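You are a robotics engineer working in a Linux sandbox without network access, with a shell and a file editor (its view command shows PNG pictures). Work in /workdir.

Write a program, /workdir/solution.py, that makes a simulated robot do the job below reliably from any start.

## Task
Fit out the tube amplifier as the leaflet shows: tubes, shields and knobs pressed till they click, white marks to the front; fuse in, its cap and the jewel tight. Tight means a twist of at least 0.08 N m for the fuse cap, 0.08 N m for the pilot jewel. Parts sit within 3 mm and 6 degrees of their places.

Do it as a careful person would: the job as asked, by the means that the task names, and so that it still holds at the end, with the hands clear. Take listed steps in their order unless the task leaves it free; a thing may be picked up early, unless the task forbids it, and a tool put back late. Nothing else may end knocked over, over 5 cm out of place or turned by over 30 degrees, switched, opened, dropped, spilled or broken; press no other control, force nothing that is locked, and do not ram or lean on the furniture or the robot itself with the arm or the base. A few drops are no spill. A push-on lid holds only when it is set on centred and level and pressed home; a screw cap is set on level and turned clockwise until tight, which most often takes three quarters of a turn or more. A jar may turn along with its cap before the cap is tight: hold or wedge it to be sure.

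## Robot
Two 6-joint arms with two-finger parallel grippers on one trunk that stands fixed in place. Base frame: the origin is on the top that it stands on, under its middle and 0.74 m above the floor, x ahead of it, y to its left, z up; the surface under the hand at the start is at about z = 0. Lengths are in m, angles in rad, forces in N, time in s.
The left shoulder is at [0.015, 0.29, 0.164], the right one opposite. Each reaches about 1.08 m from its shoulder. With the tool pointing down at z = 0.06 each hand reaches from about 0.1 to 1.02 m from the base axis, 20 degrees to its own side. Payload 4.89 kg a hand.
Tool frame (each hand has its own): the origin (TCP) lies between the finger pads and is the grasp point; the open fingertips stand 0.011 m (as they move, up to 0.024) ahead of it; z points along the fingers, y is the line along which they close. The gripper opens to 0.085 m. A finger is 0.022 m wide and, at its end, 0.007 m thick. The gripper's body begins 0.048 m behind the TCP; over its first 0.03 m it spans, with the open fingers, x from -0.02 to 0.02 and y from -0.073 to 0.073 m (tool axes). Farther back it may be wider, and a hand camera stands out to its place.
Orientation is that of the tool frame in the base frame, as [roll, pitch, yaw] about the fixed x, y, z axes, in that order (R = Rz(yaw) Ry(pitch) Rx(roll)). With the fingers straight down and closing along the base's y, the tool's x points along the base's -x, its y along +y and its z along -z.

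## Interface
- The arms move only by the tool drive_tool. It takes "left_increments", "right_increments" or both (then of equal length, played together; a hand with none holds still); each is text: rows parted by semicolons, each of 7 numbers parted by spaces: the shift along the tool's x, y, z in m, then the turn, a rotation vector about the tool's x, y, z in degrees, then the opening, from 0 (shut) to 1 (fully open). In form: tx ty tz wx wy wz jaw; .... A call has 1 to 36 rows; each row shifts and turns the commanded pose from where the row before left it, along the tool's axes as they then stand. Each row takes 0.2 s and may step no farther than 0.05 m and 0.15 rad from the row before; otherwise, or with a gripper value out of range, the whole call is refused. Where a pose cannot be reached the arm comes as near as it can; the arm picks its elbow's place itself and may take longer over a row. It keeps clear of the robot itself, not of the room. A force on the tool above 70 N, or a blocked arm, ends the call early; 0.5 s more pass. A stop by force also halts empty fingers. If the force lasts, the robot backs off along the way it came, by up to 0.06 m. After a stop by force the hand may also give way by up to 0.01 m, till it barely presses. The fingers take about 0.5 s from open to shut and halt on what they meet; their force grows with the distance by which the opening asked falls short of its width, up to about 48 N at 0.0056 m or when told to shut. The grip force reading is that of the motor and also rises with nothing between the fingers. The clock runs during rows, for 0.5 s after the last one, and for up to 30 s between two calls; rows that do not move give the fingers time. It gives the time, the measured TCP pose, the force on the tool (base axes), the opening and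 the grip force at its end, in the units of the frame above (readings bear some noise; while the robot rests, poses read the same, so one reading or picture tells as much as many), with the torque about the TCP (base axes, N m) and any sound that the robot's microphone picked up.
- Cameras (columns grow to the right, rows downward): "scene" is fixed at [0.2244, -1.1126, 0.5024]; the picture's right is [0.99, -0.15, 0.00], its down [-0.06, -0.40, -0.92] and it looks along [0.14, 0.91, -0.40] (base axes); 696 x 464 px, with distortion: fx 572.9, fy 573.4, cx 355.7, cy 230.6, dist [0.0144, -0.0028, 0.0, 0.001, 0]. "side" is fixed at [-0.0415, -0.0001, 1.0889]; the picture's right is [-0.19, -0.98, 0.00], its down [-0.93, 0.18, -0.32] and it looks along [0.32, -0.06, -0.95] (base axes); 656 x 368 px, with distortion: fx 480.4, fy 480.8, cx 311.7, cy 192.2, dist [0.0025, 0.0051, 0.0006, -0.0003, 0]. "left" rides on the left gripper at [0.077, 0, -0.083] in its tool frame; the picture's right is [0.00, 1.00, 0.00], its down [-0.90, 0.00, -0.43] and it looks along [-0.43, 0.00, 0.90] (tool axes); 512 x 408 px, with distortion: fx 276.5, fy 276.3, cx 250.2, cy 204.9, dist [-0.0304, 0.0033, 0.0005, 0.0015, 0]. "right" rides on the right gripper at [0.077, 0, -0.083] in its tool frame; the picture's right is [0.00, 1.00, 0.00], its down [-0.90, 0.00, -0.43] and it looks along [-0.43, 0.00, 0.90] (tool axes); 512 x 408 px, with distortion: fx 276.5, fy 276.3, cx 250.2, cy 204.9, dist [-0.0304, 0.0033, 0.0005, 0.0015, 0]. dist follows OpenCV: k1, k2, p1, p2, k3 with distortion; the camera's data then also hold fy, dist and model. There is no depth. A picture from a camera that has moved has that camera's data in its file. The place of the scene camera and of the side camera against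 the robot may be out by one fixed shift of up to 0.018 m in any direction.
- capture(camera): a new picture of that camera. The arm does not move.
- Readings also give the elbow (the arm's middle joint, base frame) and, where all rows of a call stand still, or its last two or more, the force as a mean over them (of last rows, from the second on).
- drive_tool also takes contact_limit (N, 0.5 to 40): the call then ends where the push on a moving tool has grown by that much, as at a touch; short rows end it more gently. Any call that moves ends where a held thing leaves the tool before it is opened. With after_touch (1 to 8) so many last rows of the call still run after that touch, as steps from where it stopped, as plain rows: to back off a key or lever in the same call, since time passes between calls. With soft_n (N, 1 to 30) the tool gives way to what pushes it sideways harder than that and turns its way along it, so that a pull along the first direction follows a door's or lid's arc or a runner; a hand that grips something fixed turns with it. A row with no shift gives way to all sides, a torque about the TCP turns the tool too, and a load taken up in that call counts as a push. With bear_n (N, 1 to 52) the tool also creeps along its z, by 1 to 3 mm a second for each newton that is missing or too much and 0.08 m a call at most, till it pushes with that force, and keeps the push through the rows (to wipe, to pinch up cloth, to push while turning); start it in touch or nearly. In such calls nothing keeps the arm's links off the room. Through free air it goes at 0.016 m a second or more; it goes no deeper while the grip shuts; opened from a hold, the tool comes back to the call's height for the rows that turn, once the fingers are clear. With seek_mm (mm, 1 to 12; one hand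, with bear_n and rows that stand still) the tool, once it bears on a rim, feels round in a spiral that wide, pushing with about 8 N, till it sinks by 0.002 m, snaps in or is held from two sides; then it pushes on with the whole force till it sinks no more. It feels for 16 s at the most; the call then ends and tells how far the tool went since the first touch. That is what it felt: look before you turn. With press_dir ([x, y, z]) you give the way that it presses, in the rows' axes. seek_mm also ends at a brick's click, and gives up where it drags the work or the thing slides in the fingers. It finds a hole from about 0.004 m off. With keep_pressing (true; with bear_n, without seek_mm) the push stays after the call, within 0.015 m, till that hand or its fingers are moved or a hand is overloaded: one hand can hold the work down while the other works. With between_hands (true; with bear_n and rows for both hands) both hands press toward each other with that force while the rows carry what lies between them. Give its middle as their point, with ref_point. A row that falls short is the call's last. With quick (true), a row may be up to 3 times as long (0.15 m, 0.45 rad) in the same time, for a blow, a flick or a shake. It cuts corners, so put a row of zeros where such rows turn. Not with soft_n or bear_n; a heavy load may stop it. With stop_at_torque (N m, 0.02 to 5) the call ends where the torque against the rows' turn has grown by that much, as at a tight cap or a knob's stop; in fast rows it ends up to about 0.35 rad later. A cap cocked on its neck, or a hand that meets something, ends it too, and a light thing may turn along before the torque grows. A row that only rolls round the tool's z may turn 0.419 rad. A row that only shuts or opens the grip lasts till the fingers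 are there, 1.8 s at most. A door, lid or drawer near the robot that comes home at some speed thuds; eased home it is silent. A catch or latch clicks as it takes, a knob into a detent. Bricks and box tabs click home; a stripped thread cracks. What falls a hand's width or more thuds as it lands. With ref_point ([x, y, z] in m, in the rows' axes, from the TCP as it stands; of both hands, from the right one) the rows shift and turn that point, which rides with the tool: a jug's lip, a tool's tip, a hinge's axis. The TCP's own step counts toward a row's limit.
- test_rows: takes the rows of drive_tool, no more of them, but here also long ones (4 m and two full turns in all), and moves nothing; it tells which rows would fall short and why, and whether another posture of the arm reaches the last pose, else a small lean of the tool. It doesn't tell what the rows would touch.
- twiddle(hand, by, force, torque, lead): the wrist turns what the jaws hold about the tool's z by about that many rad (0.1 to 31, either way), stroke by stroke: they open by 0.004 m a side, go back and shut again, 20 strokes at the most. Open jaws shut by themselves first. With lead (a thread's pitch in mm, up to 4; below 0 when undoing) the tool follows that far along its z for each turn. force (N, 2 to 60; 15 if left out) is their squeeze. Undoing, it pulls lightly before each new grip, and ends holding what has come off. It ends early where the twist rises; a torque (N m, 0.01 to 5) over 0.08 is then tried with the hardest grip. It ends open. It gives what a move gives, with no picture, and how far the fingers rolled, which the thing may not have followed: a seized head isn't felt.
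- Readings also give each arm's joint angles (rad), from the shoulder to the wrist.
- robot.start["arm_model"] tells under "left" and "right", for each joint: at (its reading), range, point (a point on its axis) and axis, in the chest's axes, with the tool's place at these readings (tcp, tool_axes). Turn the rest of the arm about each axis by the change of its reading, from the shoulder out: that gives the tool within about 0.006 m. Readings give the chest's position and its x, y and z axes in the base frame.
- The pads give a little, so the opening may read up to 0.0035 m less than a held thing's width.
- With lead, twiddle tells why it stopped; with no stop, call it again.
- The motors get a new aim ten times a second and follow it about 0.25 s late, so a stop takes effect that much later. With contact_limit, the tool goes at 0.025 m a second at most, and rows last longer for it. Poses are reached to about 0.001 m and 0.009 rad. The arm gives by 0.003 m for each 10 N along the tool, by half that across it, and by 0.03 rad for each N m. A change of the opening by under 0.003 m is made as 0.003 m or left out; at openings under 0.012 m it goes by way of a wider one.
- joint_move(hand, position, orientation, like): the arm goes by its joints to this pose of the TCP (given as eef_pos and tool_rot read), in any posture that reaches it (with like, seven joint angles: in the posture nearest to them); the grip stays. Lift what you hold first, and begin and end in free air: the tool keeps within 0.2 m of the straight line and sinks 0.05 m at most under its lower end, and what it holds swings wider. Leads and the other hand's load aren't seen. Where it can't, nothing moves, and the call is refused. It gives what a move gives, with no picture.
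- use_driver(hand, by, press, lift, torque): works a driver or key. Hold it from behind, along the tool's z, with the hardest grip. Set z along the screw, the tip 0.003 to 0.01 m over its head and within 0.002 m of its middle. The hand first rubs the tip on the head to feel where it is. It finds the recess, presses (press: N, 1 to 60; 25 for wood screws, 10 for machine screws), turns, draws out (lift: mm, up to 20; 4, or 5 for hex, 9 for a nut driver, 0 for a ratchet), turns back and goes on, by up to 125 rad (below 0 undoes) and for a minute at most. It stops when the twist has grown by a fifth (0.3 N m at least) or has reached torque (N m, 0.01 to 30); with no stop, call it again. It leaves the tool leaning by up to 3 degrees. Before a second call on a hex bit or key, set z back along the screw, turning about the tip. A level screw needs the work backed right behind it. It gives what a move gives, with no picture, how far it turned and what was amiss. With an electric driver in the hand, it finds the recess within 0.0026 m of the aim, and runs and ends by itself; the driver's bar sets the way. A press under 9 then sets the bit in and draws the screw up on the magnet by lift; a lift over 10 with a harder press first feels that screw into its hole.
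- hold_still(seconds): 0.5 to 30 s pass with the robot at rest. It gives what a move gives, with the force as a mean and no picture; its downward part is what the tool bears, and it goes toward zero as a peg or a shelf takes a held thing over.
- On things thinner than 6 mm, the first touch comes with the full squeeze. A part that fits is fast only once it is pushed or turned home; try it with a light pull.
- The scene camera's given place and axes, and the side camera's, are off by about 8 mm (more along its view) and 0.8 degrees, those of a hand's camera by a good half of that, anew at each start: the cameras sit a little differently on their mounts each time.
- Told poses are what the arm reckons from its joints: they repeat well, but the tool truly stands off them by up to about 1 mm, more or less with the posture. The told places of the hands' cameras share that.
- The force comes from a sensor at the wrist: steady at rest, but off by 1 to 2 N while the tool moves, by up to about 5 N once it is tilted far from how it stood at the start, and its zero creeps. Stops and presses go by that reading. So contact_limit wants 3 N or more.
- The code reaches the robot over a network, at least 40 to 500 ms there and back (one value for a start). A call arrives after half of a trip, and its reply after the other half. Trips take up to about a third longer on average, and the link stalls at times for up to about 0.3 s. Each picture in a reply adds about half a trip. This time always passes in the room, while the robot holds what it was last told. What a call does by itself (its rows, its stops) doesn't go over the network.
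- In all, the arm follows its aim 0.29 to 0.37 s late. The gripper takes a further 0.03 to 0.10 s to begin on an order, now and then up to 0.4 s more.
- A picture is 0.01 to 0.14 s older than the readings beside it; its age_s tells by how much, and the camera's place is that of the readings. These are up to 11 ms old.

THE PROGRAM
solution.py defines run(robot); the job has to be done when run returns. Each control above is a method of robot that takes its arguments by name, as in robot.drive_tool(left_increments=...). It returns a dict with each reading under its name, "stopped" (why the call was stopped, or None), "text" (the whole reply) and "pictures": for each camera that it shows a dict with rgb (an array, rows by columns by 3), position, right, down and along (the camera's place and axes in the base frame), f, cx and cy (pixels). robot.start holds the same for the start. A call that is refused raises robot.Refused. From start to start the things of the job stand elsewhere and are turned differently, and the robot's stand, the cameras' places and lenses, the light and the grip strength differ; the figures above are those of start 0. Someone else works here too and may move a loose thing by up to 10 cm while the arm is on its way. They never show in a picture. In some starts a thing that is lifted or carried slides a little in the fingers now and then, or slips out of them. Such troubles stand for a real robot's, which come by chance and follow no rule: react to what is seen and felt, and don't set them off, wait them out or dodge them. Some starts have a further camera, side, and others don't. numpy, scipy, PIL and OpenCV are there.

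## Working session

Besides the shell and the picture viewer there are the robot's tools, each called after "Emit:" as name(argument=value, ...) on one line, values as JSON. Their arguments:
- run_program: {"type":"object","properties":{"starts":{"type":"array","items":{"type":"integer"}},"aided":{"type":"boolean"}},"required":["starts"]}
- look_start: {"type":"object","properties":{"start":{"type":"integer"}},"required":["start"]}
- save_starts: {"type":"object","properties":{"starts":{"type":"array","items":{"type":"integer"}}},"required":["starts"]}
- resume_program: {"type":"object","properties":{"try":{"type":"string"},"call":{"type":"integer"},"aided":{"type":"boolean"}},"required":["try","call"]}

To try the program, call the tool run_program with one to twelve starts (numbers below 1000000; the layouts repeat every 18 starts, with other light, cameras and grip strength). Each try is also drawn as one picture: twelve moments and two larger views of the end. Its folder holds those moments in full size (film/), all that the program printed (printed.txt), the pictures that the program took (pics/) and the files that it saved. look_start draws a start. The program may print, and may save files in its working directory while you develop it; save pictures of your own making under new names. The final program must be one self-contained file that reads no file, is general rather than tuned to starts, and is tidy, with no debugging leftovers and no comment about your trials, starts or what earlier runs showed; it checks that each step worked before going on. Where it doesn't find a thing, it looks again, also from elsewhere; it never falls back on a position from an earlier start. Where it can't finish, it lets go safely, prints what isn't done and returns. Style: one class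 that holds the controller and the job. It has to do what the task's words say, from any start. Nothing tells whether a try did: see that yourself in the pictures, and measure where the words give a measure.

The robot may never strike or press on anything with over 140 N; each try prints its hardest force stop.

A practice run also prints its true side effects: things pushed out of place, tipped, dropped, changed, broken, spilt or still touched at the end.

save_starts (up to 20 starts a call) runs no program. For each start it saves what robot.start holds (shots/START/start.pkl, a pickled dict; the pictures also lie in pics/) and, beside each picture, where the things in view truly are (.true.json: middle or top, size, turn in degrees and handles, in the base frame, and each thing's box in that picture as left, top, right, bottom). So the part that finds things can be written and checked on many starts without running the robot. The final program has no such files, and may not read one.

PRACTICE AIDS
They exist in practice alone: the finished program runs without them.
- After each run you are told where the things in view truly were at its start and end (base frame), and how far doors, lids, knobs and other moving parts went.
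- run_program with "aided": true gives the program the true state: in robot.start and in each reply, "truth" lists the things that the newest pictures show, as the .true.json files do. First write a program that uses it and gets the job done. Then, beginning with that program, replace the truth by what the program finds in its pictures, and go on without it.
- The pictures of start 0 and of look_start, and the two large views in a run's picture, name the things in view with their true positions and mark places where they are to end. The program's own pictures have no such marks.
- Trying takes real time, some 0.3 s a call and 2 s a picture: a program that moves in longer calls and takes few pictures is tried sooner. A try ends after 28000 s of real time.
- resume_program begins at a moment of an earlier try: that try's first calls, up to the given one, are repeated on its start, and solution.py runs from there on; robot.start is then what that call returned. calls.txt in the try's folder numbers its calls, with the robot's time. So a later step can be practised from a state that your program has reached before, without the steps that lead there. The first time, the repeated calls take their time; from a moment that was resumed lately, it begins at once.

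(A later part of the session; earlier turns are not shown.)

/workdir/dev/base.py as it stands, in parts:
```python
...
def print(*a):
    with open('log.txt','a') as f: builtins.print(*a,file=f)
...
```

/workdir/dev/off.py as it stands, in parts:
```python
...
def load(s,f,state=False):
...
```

Emit:
run_program(starts=[224,225,226,227,228,229,230,231,232,233,234,235])

```text
start 224: the program ran to its end; ended at 1395 s after 885 calls; force stops 0; side effects: none; picture: runs/043_start224/film.png
truly, at the start (base frame, m): rectifier tube middle [0.31, 0.255, 0.052], turned -40.0 degrees; power tube middle [0.44, 0.255, 0.06], turned -150.0 degrees; power tube middle [0.375, 0.255, 0.06], turned -65.0 degrees; preamp tube middle [0.44, 0.185, 0.04], turned -90.0 degrees; tube shield middle [0.475, -0.275, 0.04], turned -90.0 degrees; preamp tube middle [0.375, 0.185, 0.04], turned -90.0 degrees; tube shield middle [0.409, -0.275, 0.04], turned -90.0 degrees; preamp tube middle [0.31, 0.185, 0.04], turned -90.0 degrees; tube shield middle [0.343, -0.275, 0.04], turned -90.0 degrees; fuse cap middle [0.363, -0.395, 0.025], turned 18.0 degrees; pilot jewel middle [0.403, -0.459, 0.01], turned 3.0 degrees; amplifier knob middle [0.267, -0.256, 0.022], turned 29.0 degrees; amplifier knob middle [0.36, -0.35, 0.022], turned -140.0 degrees; amplifier knob middle [0.299, -0.35, 0.022], turned -20.0 degrees; amplifier knob middle [0.236, -0.362, 0.022], turned -38.0 degrees; amplifier leaflet middle [0.644, -0.458, 0.133], turned -90.0 degrees
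truly, at the end (base frame, m): glass fuse middle [0.353, 0.082, 0.09], turned -77.0 degrees; rectifier tube middle [0.417, 0.006, 0.105], turned -89.0 degrees; power tube middle [0.417, -0.106, 0.113], turned -91.0 degrees; power tube middle [0.417, -0.05, 0.113], turned -89.0 degrees; preamp tube middle [0.359, -0.106, 0.096], turned -120.0 degrees; tube shield middle [0.359, 0.006, 0.102], turned -90.0 degrees; preamp tube middle [0.359, -0.05, 0.096], turned -77.0 degrees; tube shield middle [0.359, -0.05, 0.102], turned -136.0 degrees; preamp tube middle [0.359, 0.006, 0.096], turned -90.0 degrees; tube shield middle [0.359, -0.106, 0.102], turned -91.0 degrees; fuse cap middle [0.353, 0.082, 0.098], turned 40.0 degrees; pilot jewel middle [0.353, -0.182, 0.08], turned 133.0 degrees; amplifier knob middle [0.301, -0.019, 0.079], turned -88.0 degrees; amplifier knob middle [0.301, -0.143, 0.079], turned -89.0 degrees; amplifier knob middle [0.301, -0.081, 0.079], turned -92.0 degrees; amplifier knob middle [0.301, 0.043, 0.079], turned -90.0 degrees
Looking again, since the fingers missed the jewel.
The amplifier is fitted out.

start 225: the program ran to its end; ended at 1460 s after 991 calls; force stops 0; side effects: none; picture: runs/043_start225/film.png
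truly, at the start (base frame, m): rectifier tube middle [0.26, 0.305, 0.052], turned -40.0 degrees; power tube middle [0.39, 0.305, 0.06], turned -150.0 degrees; power tube middle [0.325, 0.305, 0.06], turned -65.0 degrees; preamp tube middle [0.39, 0.235, 0.04], turned -90.0 degrees; tube shield middle [0.425, -0.225, 0.04], turned -90.0 degrees; preamp tube middle [0.325, 0.235, 0.04], turned -90.0 degrees; tube shield middle [0.359, -0.225, 0.04], turned -90.0 degrees; preamp tube middle [0.26, 0.235, 0.04], turned -90.0 degrees; tube shield middle [0.301, -0.232, 0.027], turned -42.0 degrees; fuse cap middle [0.414, -0.265, 0.025], turned -179.0 degrees; pilot jewel middle [0.377, -0.394, 0.011], turned 31.0 degrees; amplifier knob middle [0.225, -0.225, 0.022], turned -55.0 degrees; amplifier knob middle [0.31, -0.3, 0.022], turned -140.0 degrees; amplifier knob middle [0.249, -0.3, 0.022], turned -20.0 degrees; amplifier knob middle [0.188, -0.3, 0.022], turned -110.0 degrees; amplifier leaflet middle [0.585, -0.39, 0.133], turned -90.0 degrees
truly, at the end (base frame, m): glass fuse middle [0.303, 0.132, 0.09], turned -90.0 degrees; rectifier tube middle [0.367, 0.056, 0.105], turned -91.0 degrees; power tube middle [0.367, -0.056, 0.113], turned -90.0 degrees; power tube middle [0.367, 0.0, 0.113], turned -89.0 degrees; preamp tube middle [0.309, -0.056, 0.096], turned -121.0 degrees; tube shield middle [0.309, 0.056, 0.102], turned -106.0 degrees; preamp tube middle [0.309, 0.0, 0.096], turned -76.0 degrees; tube shield middle [0.309, 0.0, 0.102], turned -135.0 degrees; preamp tube middle [0.309, 0.056, 0.096], turned -90.0 degrees; tube shield middle [0.309, -0.056, 0.102], turned -165.0 degrees; fuse cap middle [0.303, 0.132, 0.098], turned -179.0 degrees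; pilot jewel middle [0.303, -0.132, 0.08], turned -73.0 degrees; amplifier knob middle [0.251, 0.03, 0.079], turned -89.0 degrees; amplifier knob middle [0.251, -0.094, 0.079], turned -89.0 degrees; amplifier knob middle [0.251, -0.032, 0.079], turned -88.0 degrees; amplifier knob middle [0.251, 0.092, 0.079], turned -89.0 degrees
The amplifier is fitted out.

start 226: the program ran to its end; ended at 1614 s after 888 calls; force stops 0; side effects: none; picture: runs/043_start226/film.png
truly, at the start (base frame, m): rectifier tube middle [0.26, 0.355, 0.052], turned -40.0 degrees; power tube middle [0.39, 0.355, 0.06], turned -150.0 degrees; power tube middle [0.325, 0.355, 0.06], turned -65.0 degrees; preamp tube middle [0.39, 0.285, 0.04], turned -90.0 degrees; tube shield middle [0.425, -0.175, 0.04], turned -90.0 degrees; preamp tube middle [0.325, 0.285, 0.04], turned -90.0 degrees; tube shield middle [0.359, -0.175, 0.04], turned -90.0 degrees; preamp tube middle [0.26, 0.285, 0.04], turned -90.0 degrees; tube shield middle [0.293, -0.175, 0.04], turned -90.0 degrees; fuse cap middle [0.422, -0.325, 0.01], turned -4.0 degrees; pilot jewel middle [0.414, -0.228, 0.023], turned -72.0 degrees; amplifier knob middle [0.21, -0.166, 0.022], turned 95.0 degrees; amplifier knob middle [0.326, -0.241, 0.022], turned 68.0 degrees; amplifier knob middle [0.249, -0.25, 0.022], turned -20.0 degrees; amplifier knob middle [0.188, -0.25, 0.022], turned -110.0 degrees; amplifier leaflet middle [0.585, -0.34, 0.133], turned -90.0 degrees
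truly, at the end (base frame, m): glass fuse middle [0.303, 0.182, 0.09], turned -60.0 degrees; rectifier tube middle [0.367, 0.105, 0.105], turned -90.0 degrees; power tube middle [0.367, -0.007, 0.113], turned -89.0 degrees; power tube middle [0.367, 0.049, 0.113], turned -90.0 degrees; preamp tube middle [0.309, -0.007, 0.096], turned -121.0 degrees; tube shield middle [0.309, 0.105, 0.102], turned -91.0 degrees; preamp tube middle [0.309, 0.049, 0.096], turned -75.0 degrees; tube shield middle [0.309, 0.049, 0.102], turned -137.0 degrees; preamp tube middle [0.309, 0.105, 0.096], turned -90.0 degrees; tube shield middle [0.309, -0.007, 0.102], turned -91.0 degrees; fuse cap middle [0.303, 0.181, 0.098], turned -82.0 degrees; pilot jewel middle [0.303, -0.083, 0.08], turned -71.0 degrees; amplifier knob middle [0.251, 0.08, 0.079], turned -90.0 degrees; amplifier knob middle [0.251, -0.044, 0.079], turned -90.0 degrees; amplifier knob middle [0.251, 0.018, 0.079], turned -90.0 degrees; amplifier knob middle [0.251, 0.142, 0.079], turned -90.0 degrees
Looking again, since the jewel is no longer where it was seen.
The amplifier is fitted out.

start 227: the program ran to its end; ended at 1433 s after 938 calls; force stops 0; side effects: none; picture: runs/043_start227/film.png
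truly, at the start (base frame, m): rectifier tube middle [0.26, 0.305, 0.052], turned -40.0 degrees; power tube middle [0.39, 0.305, 0.06], turned -150.0 degrees; power tube middle [0.325, 0.305, 0.06], turned -65.0 degrees; preamp tube middle [0.39, 0.235, 0.04], turned -90.0 degrees; tube shield middle [0.425, -0.225, 0.04], turned -90.0 degrees; preamp tube middle [0.325, 0.235, 0.04], turned -90.0 degrees; tube shield middle [0.359, -0.225, 0.04], turned -90.0 degrees; preamp tube middle [0.26, 0.235, 0.04], turned -90.0 degrees; tube shield middle [0.293, -0.225, 0.04], turned -90.0 degrees; fuse cap middle [0.453, -0.338, 0.025], turned 100.0 degrees; pilot jewel middle [0.398, -0.415, 0.01], turned -5.0 degrees; amplifier knob middle [0.24, -0.22, 0.022], turned 13.0 degrees; amplifier knob middle [0.31, -0.3, 0.022], turned -140.0 degrees; amplifier knob middle [0.249, -0.3, 0.022], turned -20.0 degrees; amplifier knob middle [0.188, -0.3, 0.022], turned -110.0 degrees; amplifier leaflet middle [0.585, -0.39, 0.133], turned -90.0 degrees
truly, at the end (base frame, m): glass fuse middle [0.303, 0.131, 0.09], turned -90.0 degrees; rectifier tube middle [0.367, 0.055, 0.105], turned -91.0 degrees; power tube middle [0.367, -0.057, 0.113], turned -90.0 degrees; power tube middle [0.367, -0.001, 0.113], turned -90.0 degrees; preamp tube middle [0.309, -0.057, 0.096], turned -121.0 degrees; tube shield middle [0.309, 0.055, 0.102], turned -90.0 degrees; preamp tube middle [0.309, -0.001, 0.096], turned -84.0 degrees; tube shield middle [0.309, -0.001, 0.102], turned -135.0 degrees; preamp tube middle [0.309, 0.055, 0.096], turned -90.0 degrees; tube shield middle [0.309, -0.057, 0.102], turned -90.0 degrees; fuse cap middle [0.303, 0.131, 0.098], turned 102.0 degrees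; pilot jewel middle [0.303, -0.133, 0.08], turned 53.0 degrees; amplifier knob middle [0.251, 0.03, 0.079], turned -90.0 degrees; amplifier knob middle [0.251, -0.094, 0.079], turned -91.0 degrees; amplifier knob middle [0.251, -0.032, 0.079], turned -91.0 degrees; amplifier knob middle [0.251, 0.092, 0.079], turned -91.0 degrees
Looking again, since the fingers missed the fuse cap.
The amplifier is fitted out.

start 228: the program ran to its end; ended at 1631 s after 921 calls; force stops 0; side effects: none; picture: runs/043_start228/film.png
truly, at the start (base frame, m): rectifier tube middle [0.31, 0.405, 0.052], turned -40.0 degrees; power tube middle [0.44, 0.405, 0.06], turned -150.0 degrees; power tube middle [0.375, 0.405, 0.06], turned -65.0 degrees; preamp tube middle [0.44, 0.335, 0.04], turned -90.0 degrees; tube shield middle [0.492, -0.144, 0.027], turned 73.0 degrees; preamp tube middle [0.375, 0.335, 0.04], turned -90.0 degrees; tube shield middle [0.409, -0.125, 0.04], turned -90.0 degrees; preamp tube middle [0.31, 0.335, 0.04], turned -90.0 degrees; tube shield middle [0.343, -0.125, 0.04], turned -90.0 degrees; fuse cap middle [0.512, -0.233, 0.025], turned 124.0 degrees; pilot jewel middle [0.44, -0.306, 0.01], turned 168.0 degrees; amplifier knob middle [0.275, -0.125, 0.022], turned -55.0 degrees; amplifier knob middle [0.374, -0.191, 0.022], turned -111.0 degrees; amplifier knob middle [0.299, -0.2, 0.022], turned -20.0 degrees; amplifier knob middle [0.238, -0.2, 0.022], turned -110.0 degrees; tour t-shirt middle [0.364, 0.586, 0.035], its own corners (two of the hem, then the upper outer ends) [[0.388, 0.526, 0.001], [0.341, 0.577, 0.001], [0.375, 0.692, 0.001], [0.403, 0.611, 0.001]], the middle of its top edge [0.386, 0.602, 0.077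], 17% lying open
truly, at the end (base frame, m): glass fuse middle [0.353, 0.231, 0.09], turned -90.0 degrees; rectifier tube middle [0.417, 0.155, 0.105], turned -90.0 degrees; power tube middle [0.417, 0.043, 0.113], turned -90.0 degrees; power tube middle [0.417, 0.099, 0.113], turned -90.0 degrees; preamp tube middle [0.359, 0.043, 0.096], turned -123.0 degrees; tube shield middle [0.359, 0.155, 0.102], turned -14.0 degrees; preamp tube middle [0.359, 0.099, 0.096], turned -77.0 degrees; tube shield middle [0.359, 0.099, 0.102], turned -136.0 degrees; preamp tube middle [0.359, 0.155, 0.096], turned -90.0 degrees; tube shield middle [0.359, 0.043, 0.102], turned -90.0 degrees; fuse cap middle [0.353, 0.231, 0.098], turned 124.0 degrees; pilot jewel middle [0.353, -0.033, 0.08], turned -119.0 degrees; amplifier knob middle [0.301, 0.13, 0.079], turned -90.0 degrees; amplifier knob middle [0.301, 0.006, 0.079], turned -91.0 degrees; amplifier knob middle [0.301, 0.068, 0.079], turned -92.0 degrees; amplifier knob middle [0.301, 0.192, 0.079], turned -89.0 degrees
The amplifier is fitted out.

start 229: the program ran to its end; ended at 1477 s after 991 calls; force stops 0; side effects: none; picture: runs/043_start229/film.png
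truly, at the start (base frame, m): rectifier tube middle [0.26, 0.205, 0.052], turned -40.0 degrees; power tube middle [0.39, 0.205, 0.06], turned -150.0 degrees; power tube middle [0.325, 0.205, 0.06], turned -65.0 degrees; preamp tube middle [0.39, 0.135, 0.04], turned -90.0 degrees; tube shield middle [0.425, -0.325, 0.04], turned -90.0 degrees; preamp tube middle [0.325, 0.135, 0.04], turned -90.0 degrees; tube shield middle [0.37, -0.342, 0.027], turned -66.0 degrees; preamp tube middle [0.26, 0.135, 0.04], turned -90.0 degrees; tube shield middle [0.293, -0.325, 0.04], turned -90.0 degrees; fuse cap middle [0.332, -0.479, 0.01], turned 174.0 degrees; pilot jewel middle [0.465, -0.384, 0.023], turned 93.0 degrees; amplifier knob middle [0.244, -0.339, 0.022], turned -59.0 degrees; amplifier knob middle [0.31, -0.4, 0.022], turned -140.0 degrees; amplifier knob middle [0.249, -0.4, 0.022], turned -20.0 degrees; amplifier knob middle [0.188, -0.4, 0.022], turned -110.0 degrees; amplifier leaflet middle [0.585, -0.49, 0.133], turned -90.0 degrees
truly, at the end (base frame, m): glass fuse middle [0.303, 0.031, 0.09], turned -145.0 degrees; rectifier tube middle [0.368, -0.046, 0.105], turned -91.0 degrees; power tube middle [0.367, -0.158, 0.113], turned -90.0 degrees; power tube middle [0.367, -0.102, 0.113], turned -90.0 degrees; preamp tube middle [0.309, -0.158, 0.096], turned -121.0 degrees; tube shield middle [0.31, -0.046, 0.102], turned -88.0 degrees; preamp tube middle [0.309, -0.102, 0.096], turned -75.0 degrees; tube shield middle [0.309, -0.102, 0.102], turned 165.0 degrees; preamp tube middle [0.31, -0.046, 0.096], turned -92.0 degrees; tube shield middle [0.309, -0.158, 0.102], turned -90.0 degrees; fuse cap middle [0.304, 0.03, 0.098], turned 5.0 degrees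; pilot jewel middle [0.303, -0.234, 0.08], turned 93.0 degrees; amplifier knob middle [0.252, -0.071, 0.079], turned -88.0 degrees; amplifier knob middle [0.251, -0.195, 0.079], turned -91.0 degrees; amplifier knob middle [0.251, -0.133, 0.079], turned -90.0 degrees; amplifier knob middle [0.252, -0.009, 0.079], turned -90.0 degrees
The amplifier is fitted out.

start 230: the program ran to its end; ended at 1562 s after 1033 calls; force stops 0; side effects: none; picture: runs/043_start230/film.png
truly, at the start (base frame, m): rectifier tube middle [0.26, 0.305, 0.052], turned -40.0 degrees; power tube middle [0.39, 0.305, 0.06], turned -150.0 degrees; power tube middle [0.325, 0.305, 0.06], turned -65.0 degrees; preamp tube middle [0.39, 0.235, 0.04], turned -90.0 degrees; tube shield middle [0.425, -0.225, 0.04], turned -90.0 degrees; preamp tube middle [0.325, 0.235, 0.04], turned -90.0 degrees; tube shield middle [0.359, -0.225, 0.04], turned -90.0 degrees; preamp tube middle [0.26, 0.235, 0.04], turned -90.0 degrees; tube shield middle [0.287, -0.238, 0.027], turned -85.0 degrees; fuse cap middle [0.367, -0.3, 0.025], turned -90.0 degrees; pilot jewel middle [0.381, -0.344, 0.023], turned 37.0 degrees; amplifier knob middle [0.225, -0.225, 0.022], turned -55.0 degrees; amplifier knob middle [0.31, -0.3, 0.022], turned -140.0 degrees; amplifier knob middle [0.249, -0.3, 0.022], turned -20.0 degrees; amplifier knob middle [0.188, -0.3, 0.022], turned -110.0 degrees; amplifier leaflet middle [0.585, -0.39, 0.133], turned -90.0 degrees
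truly, at the end (base frame, m): glass fuse middle [0.303, 0.131, 0.09], turned 122.0 degrees; rectifier tube middle [0.367, 0.055, 0.105], turned -89.0 degrees; power tube middle [0.367, -0.057, 0.113], turned -90.0 degrees; power tube middle [0.367, -0.001, 0.113], turned -90.0 degrees; preamp tube middle [0.309, -0.057, 0.096], turned -123.0 degrees; tube shield middle [0.309, 0.055, 0.102], turned -90.0 degrees; preamp tube middle [0.309, -0.001, 0.096], turned -76.0 degrees; tube shield middle [0.309, -0.001, 0.102], turned -134.0 degrees; preamp tube middle [0.309, 0.055, 0.096], turned -90.0 degrees; tube shield middle [0.309, -0.057, 0.102], turned -134.0 degrees; fuse cap middle [0.303, 0.131, 0.098], turned -61.0 degrees; pilot jewel middle [0.303, -0.133, 0.08], turned 37.0 degrees; amplifier knob middle [0.251, 0.03, 0.079], turned -91.0 degrees; amplifier knob middle [0.251, -0.094, 0.079], turned -92.0 degrees; amplifier knob middle [0.251, -0.032, 0.079], turned -93.0 degrees; amplifier knob middle [0.251, 0.092, 0.079], turned -91.0 degrees
The amplifier is fitted out.

start 231: the program ran to its end; ended at 1295 s after 897 calls; force stops 0; side effects: none; picture: runs/043_start231/film.png
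truly, at the start (base frame, m): rectifier tube middle [0.31, 0.405, 0.052], turned -40.0 degrees; power tube middle [0.44, 0.405, 0.06], turned -150.0 degrees; power tube middle [0.375, 0.405, 0.06], turned -65.0 degrees; preamp tube middle [0.44, 0.335, 0.04], turned -90.0 degrees; tube shield middle [0.475, -0.125, 0.04], turned -90.0 degrees; preamp tube middle [0.375, 0.335, 0.04], turned -90.0 degrees; tube shield middle [0.412, -0.138, 0.027], turned -86.0 degrees; preamp tube middle [0.31, 0.335, 0.04], turned -90.0 degrees; tube shield middle [0.329, -0.136, 0.027], turned 89.0 degrees; fuse cap middle [0.437, -0.228, 0.025], turned -67.0 degrees; pilot jewel middle [0.388, -0.296, 0.01], turned 80.0 degrees; amplifier knob middle [0.275, -0.125, 0.022], turned -55.0 degrees; amplifier knob middle [0.36, -0.2, 0.022], turned -140.0 degrees; amplifier knob middle [0.299, -0.2, 0.022], turned -20.0 degrees; amplifier knob middle [0.238, -0.2, 0.022], turned -110.0 degrees; amplifier leaflet middle [0.635, -0.29, 0.133], turned -90.0 degrees
truly, at the end (base frame, m): glass fuse middle [0.353, 0.232, 0.09], turned -90.0 degrees; rectifier tube middle [0.417, 0.156, 0.105], turned -90.0 degrees; power tube middle [0.417, 0.044, 0.113], turned -90.0 degrees; power tube middle [0.417, 0.1, 0.113], turned -90.0 degrees; preamp tube middle [0.359, 0.044, 0.096], turned -120.0 degrees; tube shield middle [0.359, 0.156, 0.102], turned -90.0 degrees; preamp tube middle [0.359, 0.1, 0.096], turned -76.0 degrees; tube shield middle [0.359, 0.1, 0.102], turned 106.0 degrees; preamp tube middle [0.359, 0.156, 0.096], turned -90.0 degrees; tube shield middle [0.359, 0.044, 0.102], turned -48.0 degrees; fuse cap middle [0.353, 0.232, 0.098], turned -69.0 degrees; pilot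 jewel middle [0.353, -0.032, 0.08], turned 41.0 degrees; amplifier knob middle [0.301, 0.131, 0.079], turned -92.0 degrees; amplifier knob middle [0.301, 0.007, 0.079], turned -91.0 degrees; amplifier knob middle [0.301, 0.069, 0.079], turned -90.0 degrees; amplifier knob middle [0.301, 0.193, 0.079], turned -90.0 degrees
The amplifier is fitted out.

start 232: the program ran to its end; ended at 1323 s after 812 calls; force stops 0; side effects: none; picture: runs/043_start232/film.png
truly, at the start (base frame, m): rectifier tube middle [0.31, 0.355, 0.052], turned -40.0 degrees; power tube middle [0.44, 0.355, 0.06], turned -150.0 degrees; power tube middle [0.375, 0.355, 0.06], turned -65.0 degrees; preamp tube middle [0.44, 0.285, 0.04], turned -90.0 degrees; tube shield middle [0.475, -0.175, 0.04], turned -90.0 degrees; preamp tube middle [0.375, 0.285, 0.04], turned -90.0 degrees; tube shield middle [0.409, -0.175, 0.04], turned -90.0 degrees; preamp tube middle [0.31, 0.285, 0.04], turned -90.0 degrees; tube shield middle [0.343, -0.175, 0.04], turned -90.0 degrees; fuse cap middle [0.417, -0.276, 0.025], turned 114.0 degrees; pilot jewel middle [0.45, -0.218, 0.023], turned 177.0 degrees; amplifier knob middle [0.258, -0.185, 0.022], turned 175.0 degrees; amplifier knob middle [0.36, -0.25, 0.022], turned -140.0 degrees; amplifier knob middle [0.299, -0.25, 0.022], turned -20.0 degrees; amplifier knob middle [0.238, -0.25, 0.022], turned -110.0 degrees; amplifier leaflet middle [0.637, -0.319, 0.133], turned -90.0 degrees
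truly, at the end (base frame, m): glass fuse middle [0.353, 0.182, 0.09], turned -75.0 degrees; rectifier tube middle [0.417, 0.106, 0.105], turned -90.0 degrees; power tube middle [0.417, -0.006, 0.113], turned -90.0 degrees; power tube middle [0.417, 0.05, 0.113], turned -90.0 degrees; preamp tube middle [0.359, -0.006, 0.096], turned -119.0 degrees; tube shield middle [0.359, 0.106, 0.102], turned -88.0 degrees; preamp tube middle [0.359, 0.05, 0.096], turned -78.0 degrees; tube shield middle [0.359, 0.05, 0.102], turned -135.0 degrees; preamp tube middle [0.359, 0.106, 0.096], turned -90.0 degrees; tube shield middle [0.359, -0.006, 0.102], turned -90.0 degrees; fuse cap middle [0.353, 0.182, 0.098], turned 114.0 degrees; pilot jewel middle [0.353, -0.082, 0.08], turned 177.0 degrees; amplifier knob middle [0.301, 0.143, 0.079], turned -89.0 degrees; amplifier knob middle [0.301, -0.043, 0.079], turned -90.0 degrees; amplifier knob middle [0.301, 0.019, 0.079], turned -91.0 degrees; amplifier knob middle [0.301, 0.081, 0.079], turned -91.0 degrees
Looking again, since the fingers missed the knob.
The amplifier is fitted out.

start 233: the program ran to its end; ended at 1351 s after 874 calls; force stops 0; side effects: none; picture: runs/043_start233/film.png
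truly, at the start (base frame, m): rectifier tube middle [0.31, 0.255, 0.052], turned -40.0 degrees; power tube middle [0.44, 0.255, 0.06], turned -150.0 degrees; power tube middle [0.375, 0.255, 0.06], turned -65.0 degrees; preamp tube middle [0.44, 0.185, 0.04], turned -90.0 degrees; tube shield middle [0.475, -0.275, 0.04], turned -90.0 degrees; preamp tube middle [0.375, 0.185, 0.04], turned -90.0 degrees; tube shield middle [0.409, -0.275, 0.04], turned -90.0 degrees; preamp tube middle [0.31, 0.185, 0.04], turned -90.0 degrees; tube shield middle [0.343, -0.275, 0.04], turned -90.0 degrees; fuse cap middle [0.494, -0.33, 0.025], turned 65.0 degrees; pilot jewel middle [0.366, -0.397, 0.023], turned 161.0 degrees; amplifier knob middle [0.275, -0.275, 0.022], turned -55.0 degrees; amplifier knob middle [0.36, -0.35, 0.022], turned -140.0 degrees; amplifier knob middle [0.299, -0.35, 0.022], turned -20.0 degrees; amplifier knob middle [0.238, -0.35, 0.022], turned -110.0 degrees; amplifier leaflet middle [0.635, -0.44, 0.133], turned -90.0 degrees
truly, at the end (base frame, m): glass fuse middle [0.353, 0.08, 0.09], turned -139.0 degrees; rectifier tube middle [0.417, 0.004, 0.105], turned -91.0 degrees; power tube middle [0.417, -0.108, 0.113], turned -89.0 degrees; power tube middle [0.417, -0.052, 0.113], turned -88.0 degrees; preamp tube middle [0.359, -0.108, 0.096], turned -124.0 degrees; tube shield middle [0.359, 0.004, 0.102], turned -89.0 degrees; preamp tube middle [0.359, -0.052, 0.096], turned -76.0 degrees; tube shield middle [0.359, -0.052, 0.102], turned -165.0 degrees; preamp tube middle [0.359, 0.004, 0.096], turned -91.0 degrees; tube shield middle [0.359, -0.108, 0.102], turned -91.0 degrees; fuse cap middle [0.353, 0.08, 0.098], turned 66.0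 degrees; pilot jewel middle [0.353, -0.184, 0.08], turned -168.0 degrees; amplifier knob middle [0.301, -0.021, 0.079], turned -91.0 degrees; amplifier knob middle [0.301, -0.145, 0.079], turned -90.0 degrees; amplifier knob middle [0.301, -0.083, 0.079], turned -90.0 degrees; amplifier knob middle [0.301, 0.041, 0.079], turned -92.0 degrees
Looking again, since the shield is no longer where it was seen.
The amplifier is fitted out.

start 234: the program ran to its end; ended at 1566 s after 1021 calls; force stops 0; side effects: none; picture: runs/043_start234/film.png
truly, at the start (base frame, m): rectifier tube middle [0.31, 0.205, 0.052], turned -40.0 degrees; power tube middle [0.44, 0.205, 0.06], turned -150.0 degrees; power tube middle [0.375, 0.205, 0.06], turned -65.0 degrees; preamp tube middle [0.44, 0.135, 0.04], turned -90.0 degrees; tube shield middle [0.475, -0.325, 0.04], turned -90.0 degrees; preamp tube middle [0.375, 0.135, 0.04], turned -90.0 degrees; tube shield middle [0.409, -0.325, 0.04], turned -90.0 degrees; preamp tube middle [0.31, 0.135, 0.04], turned -90.0 degrees; tube shield middle [0.354, -0.316, 0.027], turned 53.0 degrees; fuse cap middle [0.415, -0.43, 0.025], turned -93.0 degrees; pilot jewel middle [0.503, -0.369, 0.023], turned -120.0 degrees; amplifier knob middle [0.275, -0.325, 0.022], turned -55.0 degrees; amplifier knob middle [0.36, -0.4, 0.022], turned -140.0 degrees; amplifier knob middle [0.299, -0.4, 0.022], turned -20.0 degrees; amplifier knob middle [0.238, -0.4, 0.022], turned -110.0 degrees; amplifier leaflet middle [0.635, -0.49, 0.133], turned -90.0 degrees
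truly, at the end (base frame, m): glass fuse middle [0.352, 0.032, 0.09], turned -90.0 degrees; rectifier tube middle [0.416, -0.044, 0.105], turned -90.0 degrees; power tube middle [0.416, -0.156, 0.113], turned -90.0 degrees; power tube middle [0.416, -0.1, 0.113], turned -89.0 degrees; preamp tube middle [0.358, -0.156, 0.096], turned -123.0 degrees; tube shield middle [0.358, -0.044, 0.102], turned -76.0 degrees; preamp tube middle [0.358, -0.1, 0.096], turned -77.0 degrees; tube shield middle [0.358, -0.1, 0.102], turned -135.0 degrees; preamp tube middle [0.358, -0.044, 0.096], turned -90.0 degrees; tube shield middle [0.358, -0.156, 0.102], turned -48.0 degrees; fuse cap middle [0.352, 0.032, 0.098], turned -94.0 degrees; pilot jewel middle [0.352, -0.232, 0.08], turned -134.0 degrees; amplifier knob middle [0.3, -0.069, 0.079], turned -90.0 degrees; amplifier knob middle [0.3, -0.193, 0.079], turned -90.0 degrees; amplifier knob middle [0.3, -0.131, 0.079], turned -89.0 degrees; amplifier knob middle [0.3, -0.007, 0.079], turned -88.0 degrees
Looking again, since the fingers missed the knob.
The amplifier is fitted out.

start 235: the program ran to its end; ended at 1534 s after 1037 calls; force stops 0; side effects: none; picture: runs/043_start235/film.png
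truly, at the start (base frame, m): rectifier tube middle [0.26, 0.305, 0.052], turned -40.0 degrees; power tube middle [0.39, 0.305, 0.06], turned -150.0 degrees; power tube middle [0.325, 0.305, 0.06], turned -65.0 degrees; preamp tube middle [0.39, 0.235, 0.04], turned -90.0 degrees; tube shield middle [0.422, -0.24, 0.027], turned -42.0 degrees; preamp tube middle [0.325, 0.235, 0.04], turned -90.0 degrees; tube shield middle [0.359, -0.225, 0.04], turned -90.0 degrees; preamp tube middle [0.26, 0.235, 0.04], turned -90.0 degrees; tube shield middle [0.293, -0.225, 0.04], turned -90.0 degrees; fuse cap middle [0.453, -0.371, 0.01], turned 4.0 degrees; pilot jewel middle [0.374, -0.346, 0.023], turned -44.0 degrees; amplifier knob middle [0.224, -0.243, 0.022], turned -95.0 degrees; amplifier knob middle [0.325, -0.291, 0.022], turned -146.0 degrees; amplifier knob middle [0.249, -0.3, 0.022], turned -20.0 degrees; amplifier knob middle [0.188, -0.3, 0.022], turned -110.0 degrees; amplifier leaflet middle [0.585, -0.39, 0.133], turned -90.0 degrees
truly, at the end (base frame, m): glass fuse middle [0.302, 0.134, 0.09], turned 179.0 degrees; rectifier tube middle [0.366, 0.058, 0.105], turned -89.0 degrees; power tube middle [0.366, -0.054, 0.113], turned -91.0 degrees; power tube middle [0.366, 0.002, 0.113], turned -89.0 degrees; preamp tube middle [0.308, -0.054, 0.096], turned -121.0 degrees; tube shield middle [0.308, 0.058, 0.102], turned 164.0 degrees; preamp tube middle [0.308, 0.002, 0.096], turned -75.0 degrees; tube shield middle [0.308, 0.002, 0.102], turned -135.0 degrees; preamp tube middle [0.308, 0.058, 0.096], turned -90.0 degrees; tube shield middle [0.308, -0.054, 0.102], turned -89.0 degrees; fuse cap middle [0.302, 0.134, 0.098], turned 147.0 degrees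; pilot jewel middle [0.302, -0.13, 0.08], turned -42.0 degrees; amplifier knob middle [0.25, 0.033, 0.079], turned -86.0 degrees; amplifier knob middle [0.25, -0.091, 0.079], turned -90.0 degrees; amplifier knob middle [0.25, -0.029, 0.079], turned -91.0 degrees; amplifier knob middle [0.25, 0.095, 0.079], turned -88.0 degrees
The amplifier is fitted out.
```

```bash
cd /workdir; cp solution.py dev/final_043.py; rm -rf dev/src_1530; cp -r src dev/src_1530; ls runs/043_start233 runs/043_start233/film; cat runs/043_start233/printed.txt; head -5 runs/043_start233/calls.txt; grep -il "thud" runs/043_*/*.txt
```

```text
runs/043_start233:
calls.txt
film
film.png
pics
printed.txt
solution.py

runs/043_start233/film:
00_0s.png
01_42s.png
02_108s.png
03_149s.png
04_212s.png
05_332s.png
06_463s.png
07_715s.png
08_841s.png
09_983s.png
10_1214s.png
11_1351s.png
Looking again, since the shield is no longer where it was seen.
The amplifier is fitted out.
1 0.1 s test_rows
2 3.0 s drive_tool
3 3.1 s test_rows
4 5.9 s drive_tool
5 6.0 s capture
```

View /workdir/runs/043_start235/film.png

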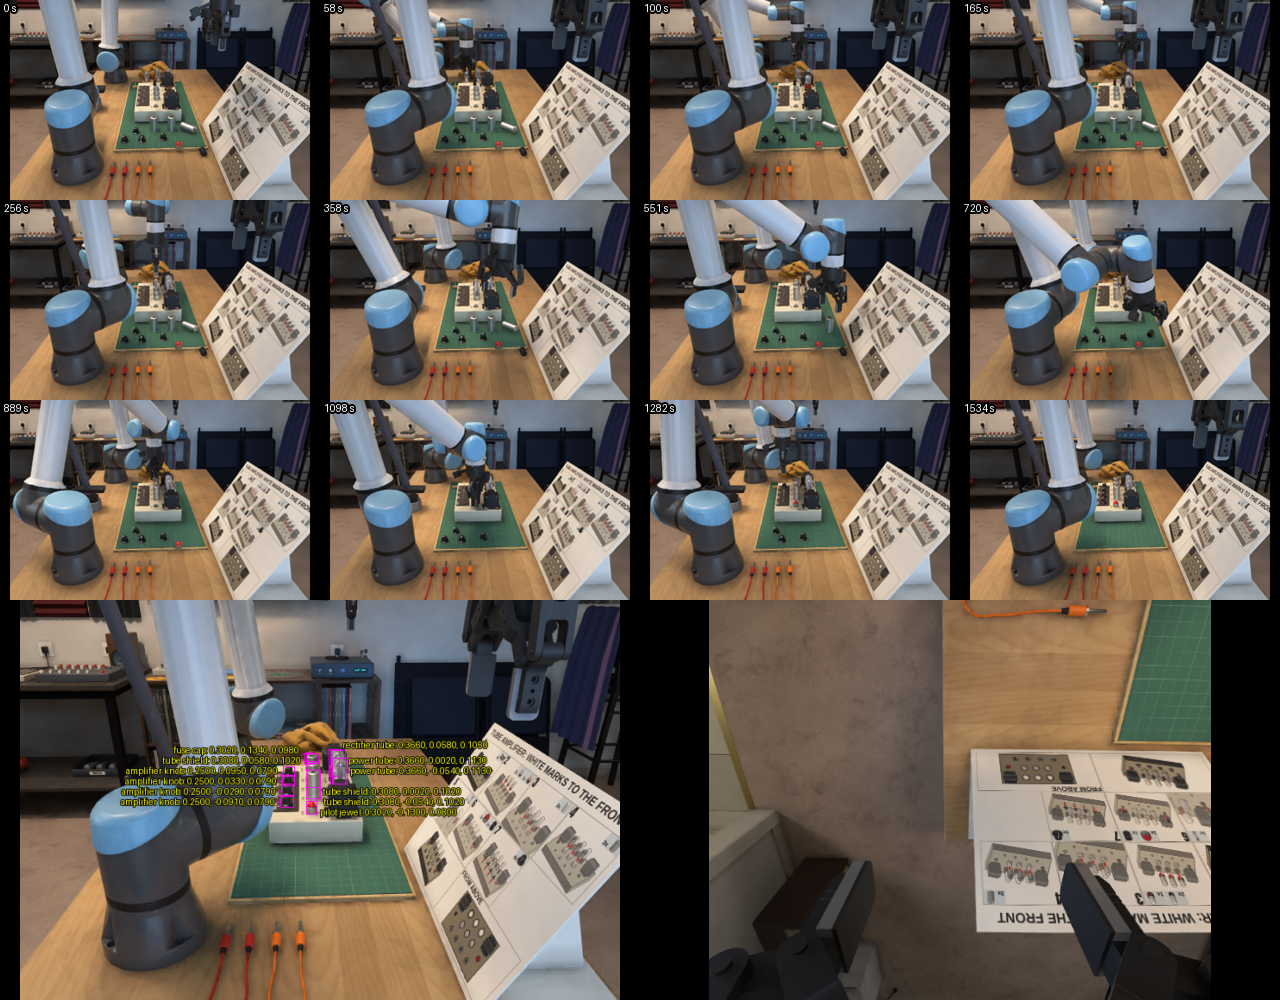

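```bash
cd /workdir/dev; cat pj.py; ls ../runs/043_start233/pics | head -8; cat > a.py <<'E'
import json,glob,numpy as np,cv2,os
from PIL import Image
rows=[]
for st in (224,226,227,232,233,234):
    fs=sorted(glob.glob('../runs/043_start%d/pics/*right.json'%st),key=lambda f:int(os.path.basename(f).split('_')[0]))
    J=[json.load(open(f)) for f in fs]; P=np.array([j['position'] for j in J])
    hi=[i for i in range(1,len(J)) if abs(P[i,2]-.432)<.012 and J[i]['along'][2]<-.99]
    print(st,[os.path.basename(fs[i])[:4] for i in hi])
    if len(hi)<2: continue
    ims=[]
    for i in (hi[0],hi[1]-1,hi[1]):
        im=np.array(Image.open(fs[i][:-5]+'.png').convert('RGB'))
        im=im[60:300,106:406].copy(); cv2.putText(im,'%d #%s'%(st,os.path.basename(fs[i]).split('_')[0]),(4,14),0,.5,(255,255,0),1); ims.append(im)
    rows.append(np.hstack(ims))
rows+=[rows[0]*0]*(len(rows)%2)
Image.fromarray(np.vstack([np.hstack(rows[i:i+2]) for i in range(0,len(rows),2)])).save('/tmp/m.png')
E
rm -f /tmp/m.png; python a.py
```

```text
"""offline access to a run's pics/"""
from crops import *
import json
def pics(run,hand):
    return sorted(glob.glob('/workdir/runs/%s/pics/*_%s.png'%(run.replace('/','_start'),hand)),key=lambda f:int(os.path.basename(f).split('_')[0]))
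def loadp(s,f,jaw=.085):
    hand=f.split('_')[-1][:-4]; pic=json.load(open(f[:-4]+'.json')); pic['rgb']=cv2.imread(f)[...,::-1]
    C=np.array([pic['right'],pic['down'],pic['along']]).T; c=START['pictures'][hand]; C0=np.array([c['right'],c['down'],c['along']]).T
    R0=Rotation.from_euler('xyz',START[hand+'_tool_rot']).as_matrix(); R=Rotation.from_matrix(C@C0.T@R0)
    s.readings[hand+'_tool_rot']=R.as_euler('xyz'); s.readings[hand+'_eef_pos']=np.array(pic['position'])-R.as_matrix()@LENS; s.readings[hand+'_opening']=jaw
    v=s.view_of(hand,pic); v.raw=pic['rgb']; v.file=f; return v
000_left.json
000_left.png
000_right.json
000_right.png
000_scene.json
000_scene.png
000_side.json
000_side.png
224 ['315_', '556_']
226 ['317_', '595_']
227 ['285_', '439_']
232 ['287_', '663_']
233 ['327_', '383_']
234 ['313_', '956_']
```

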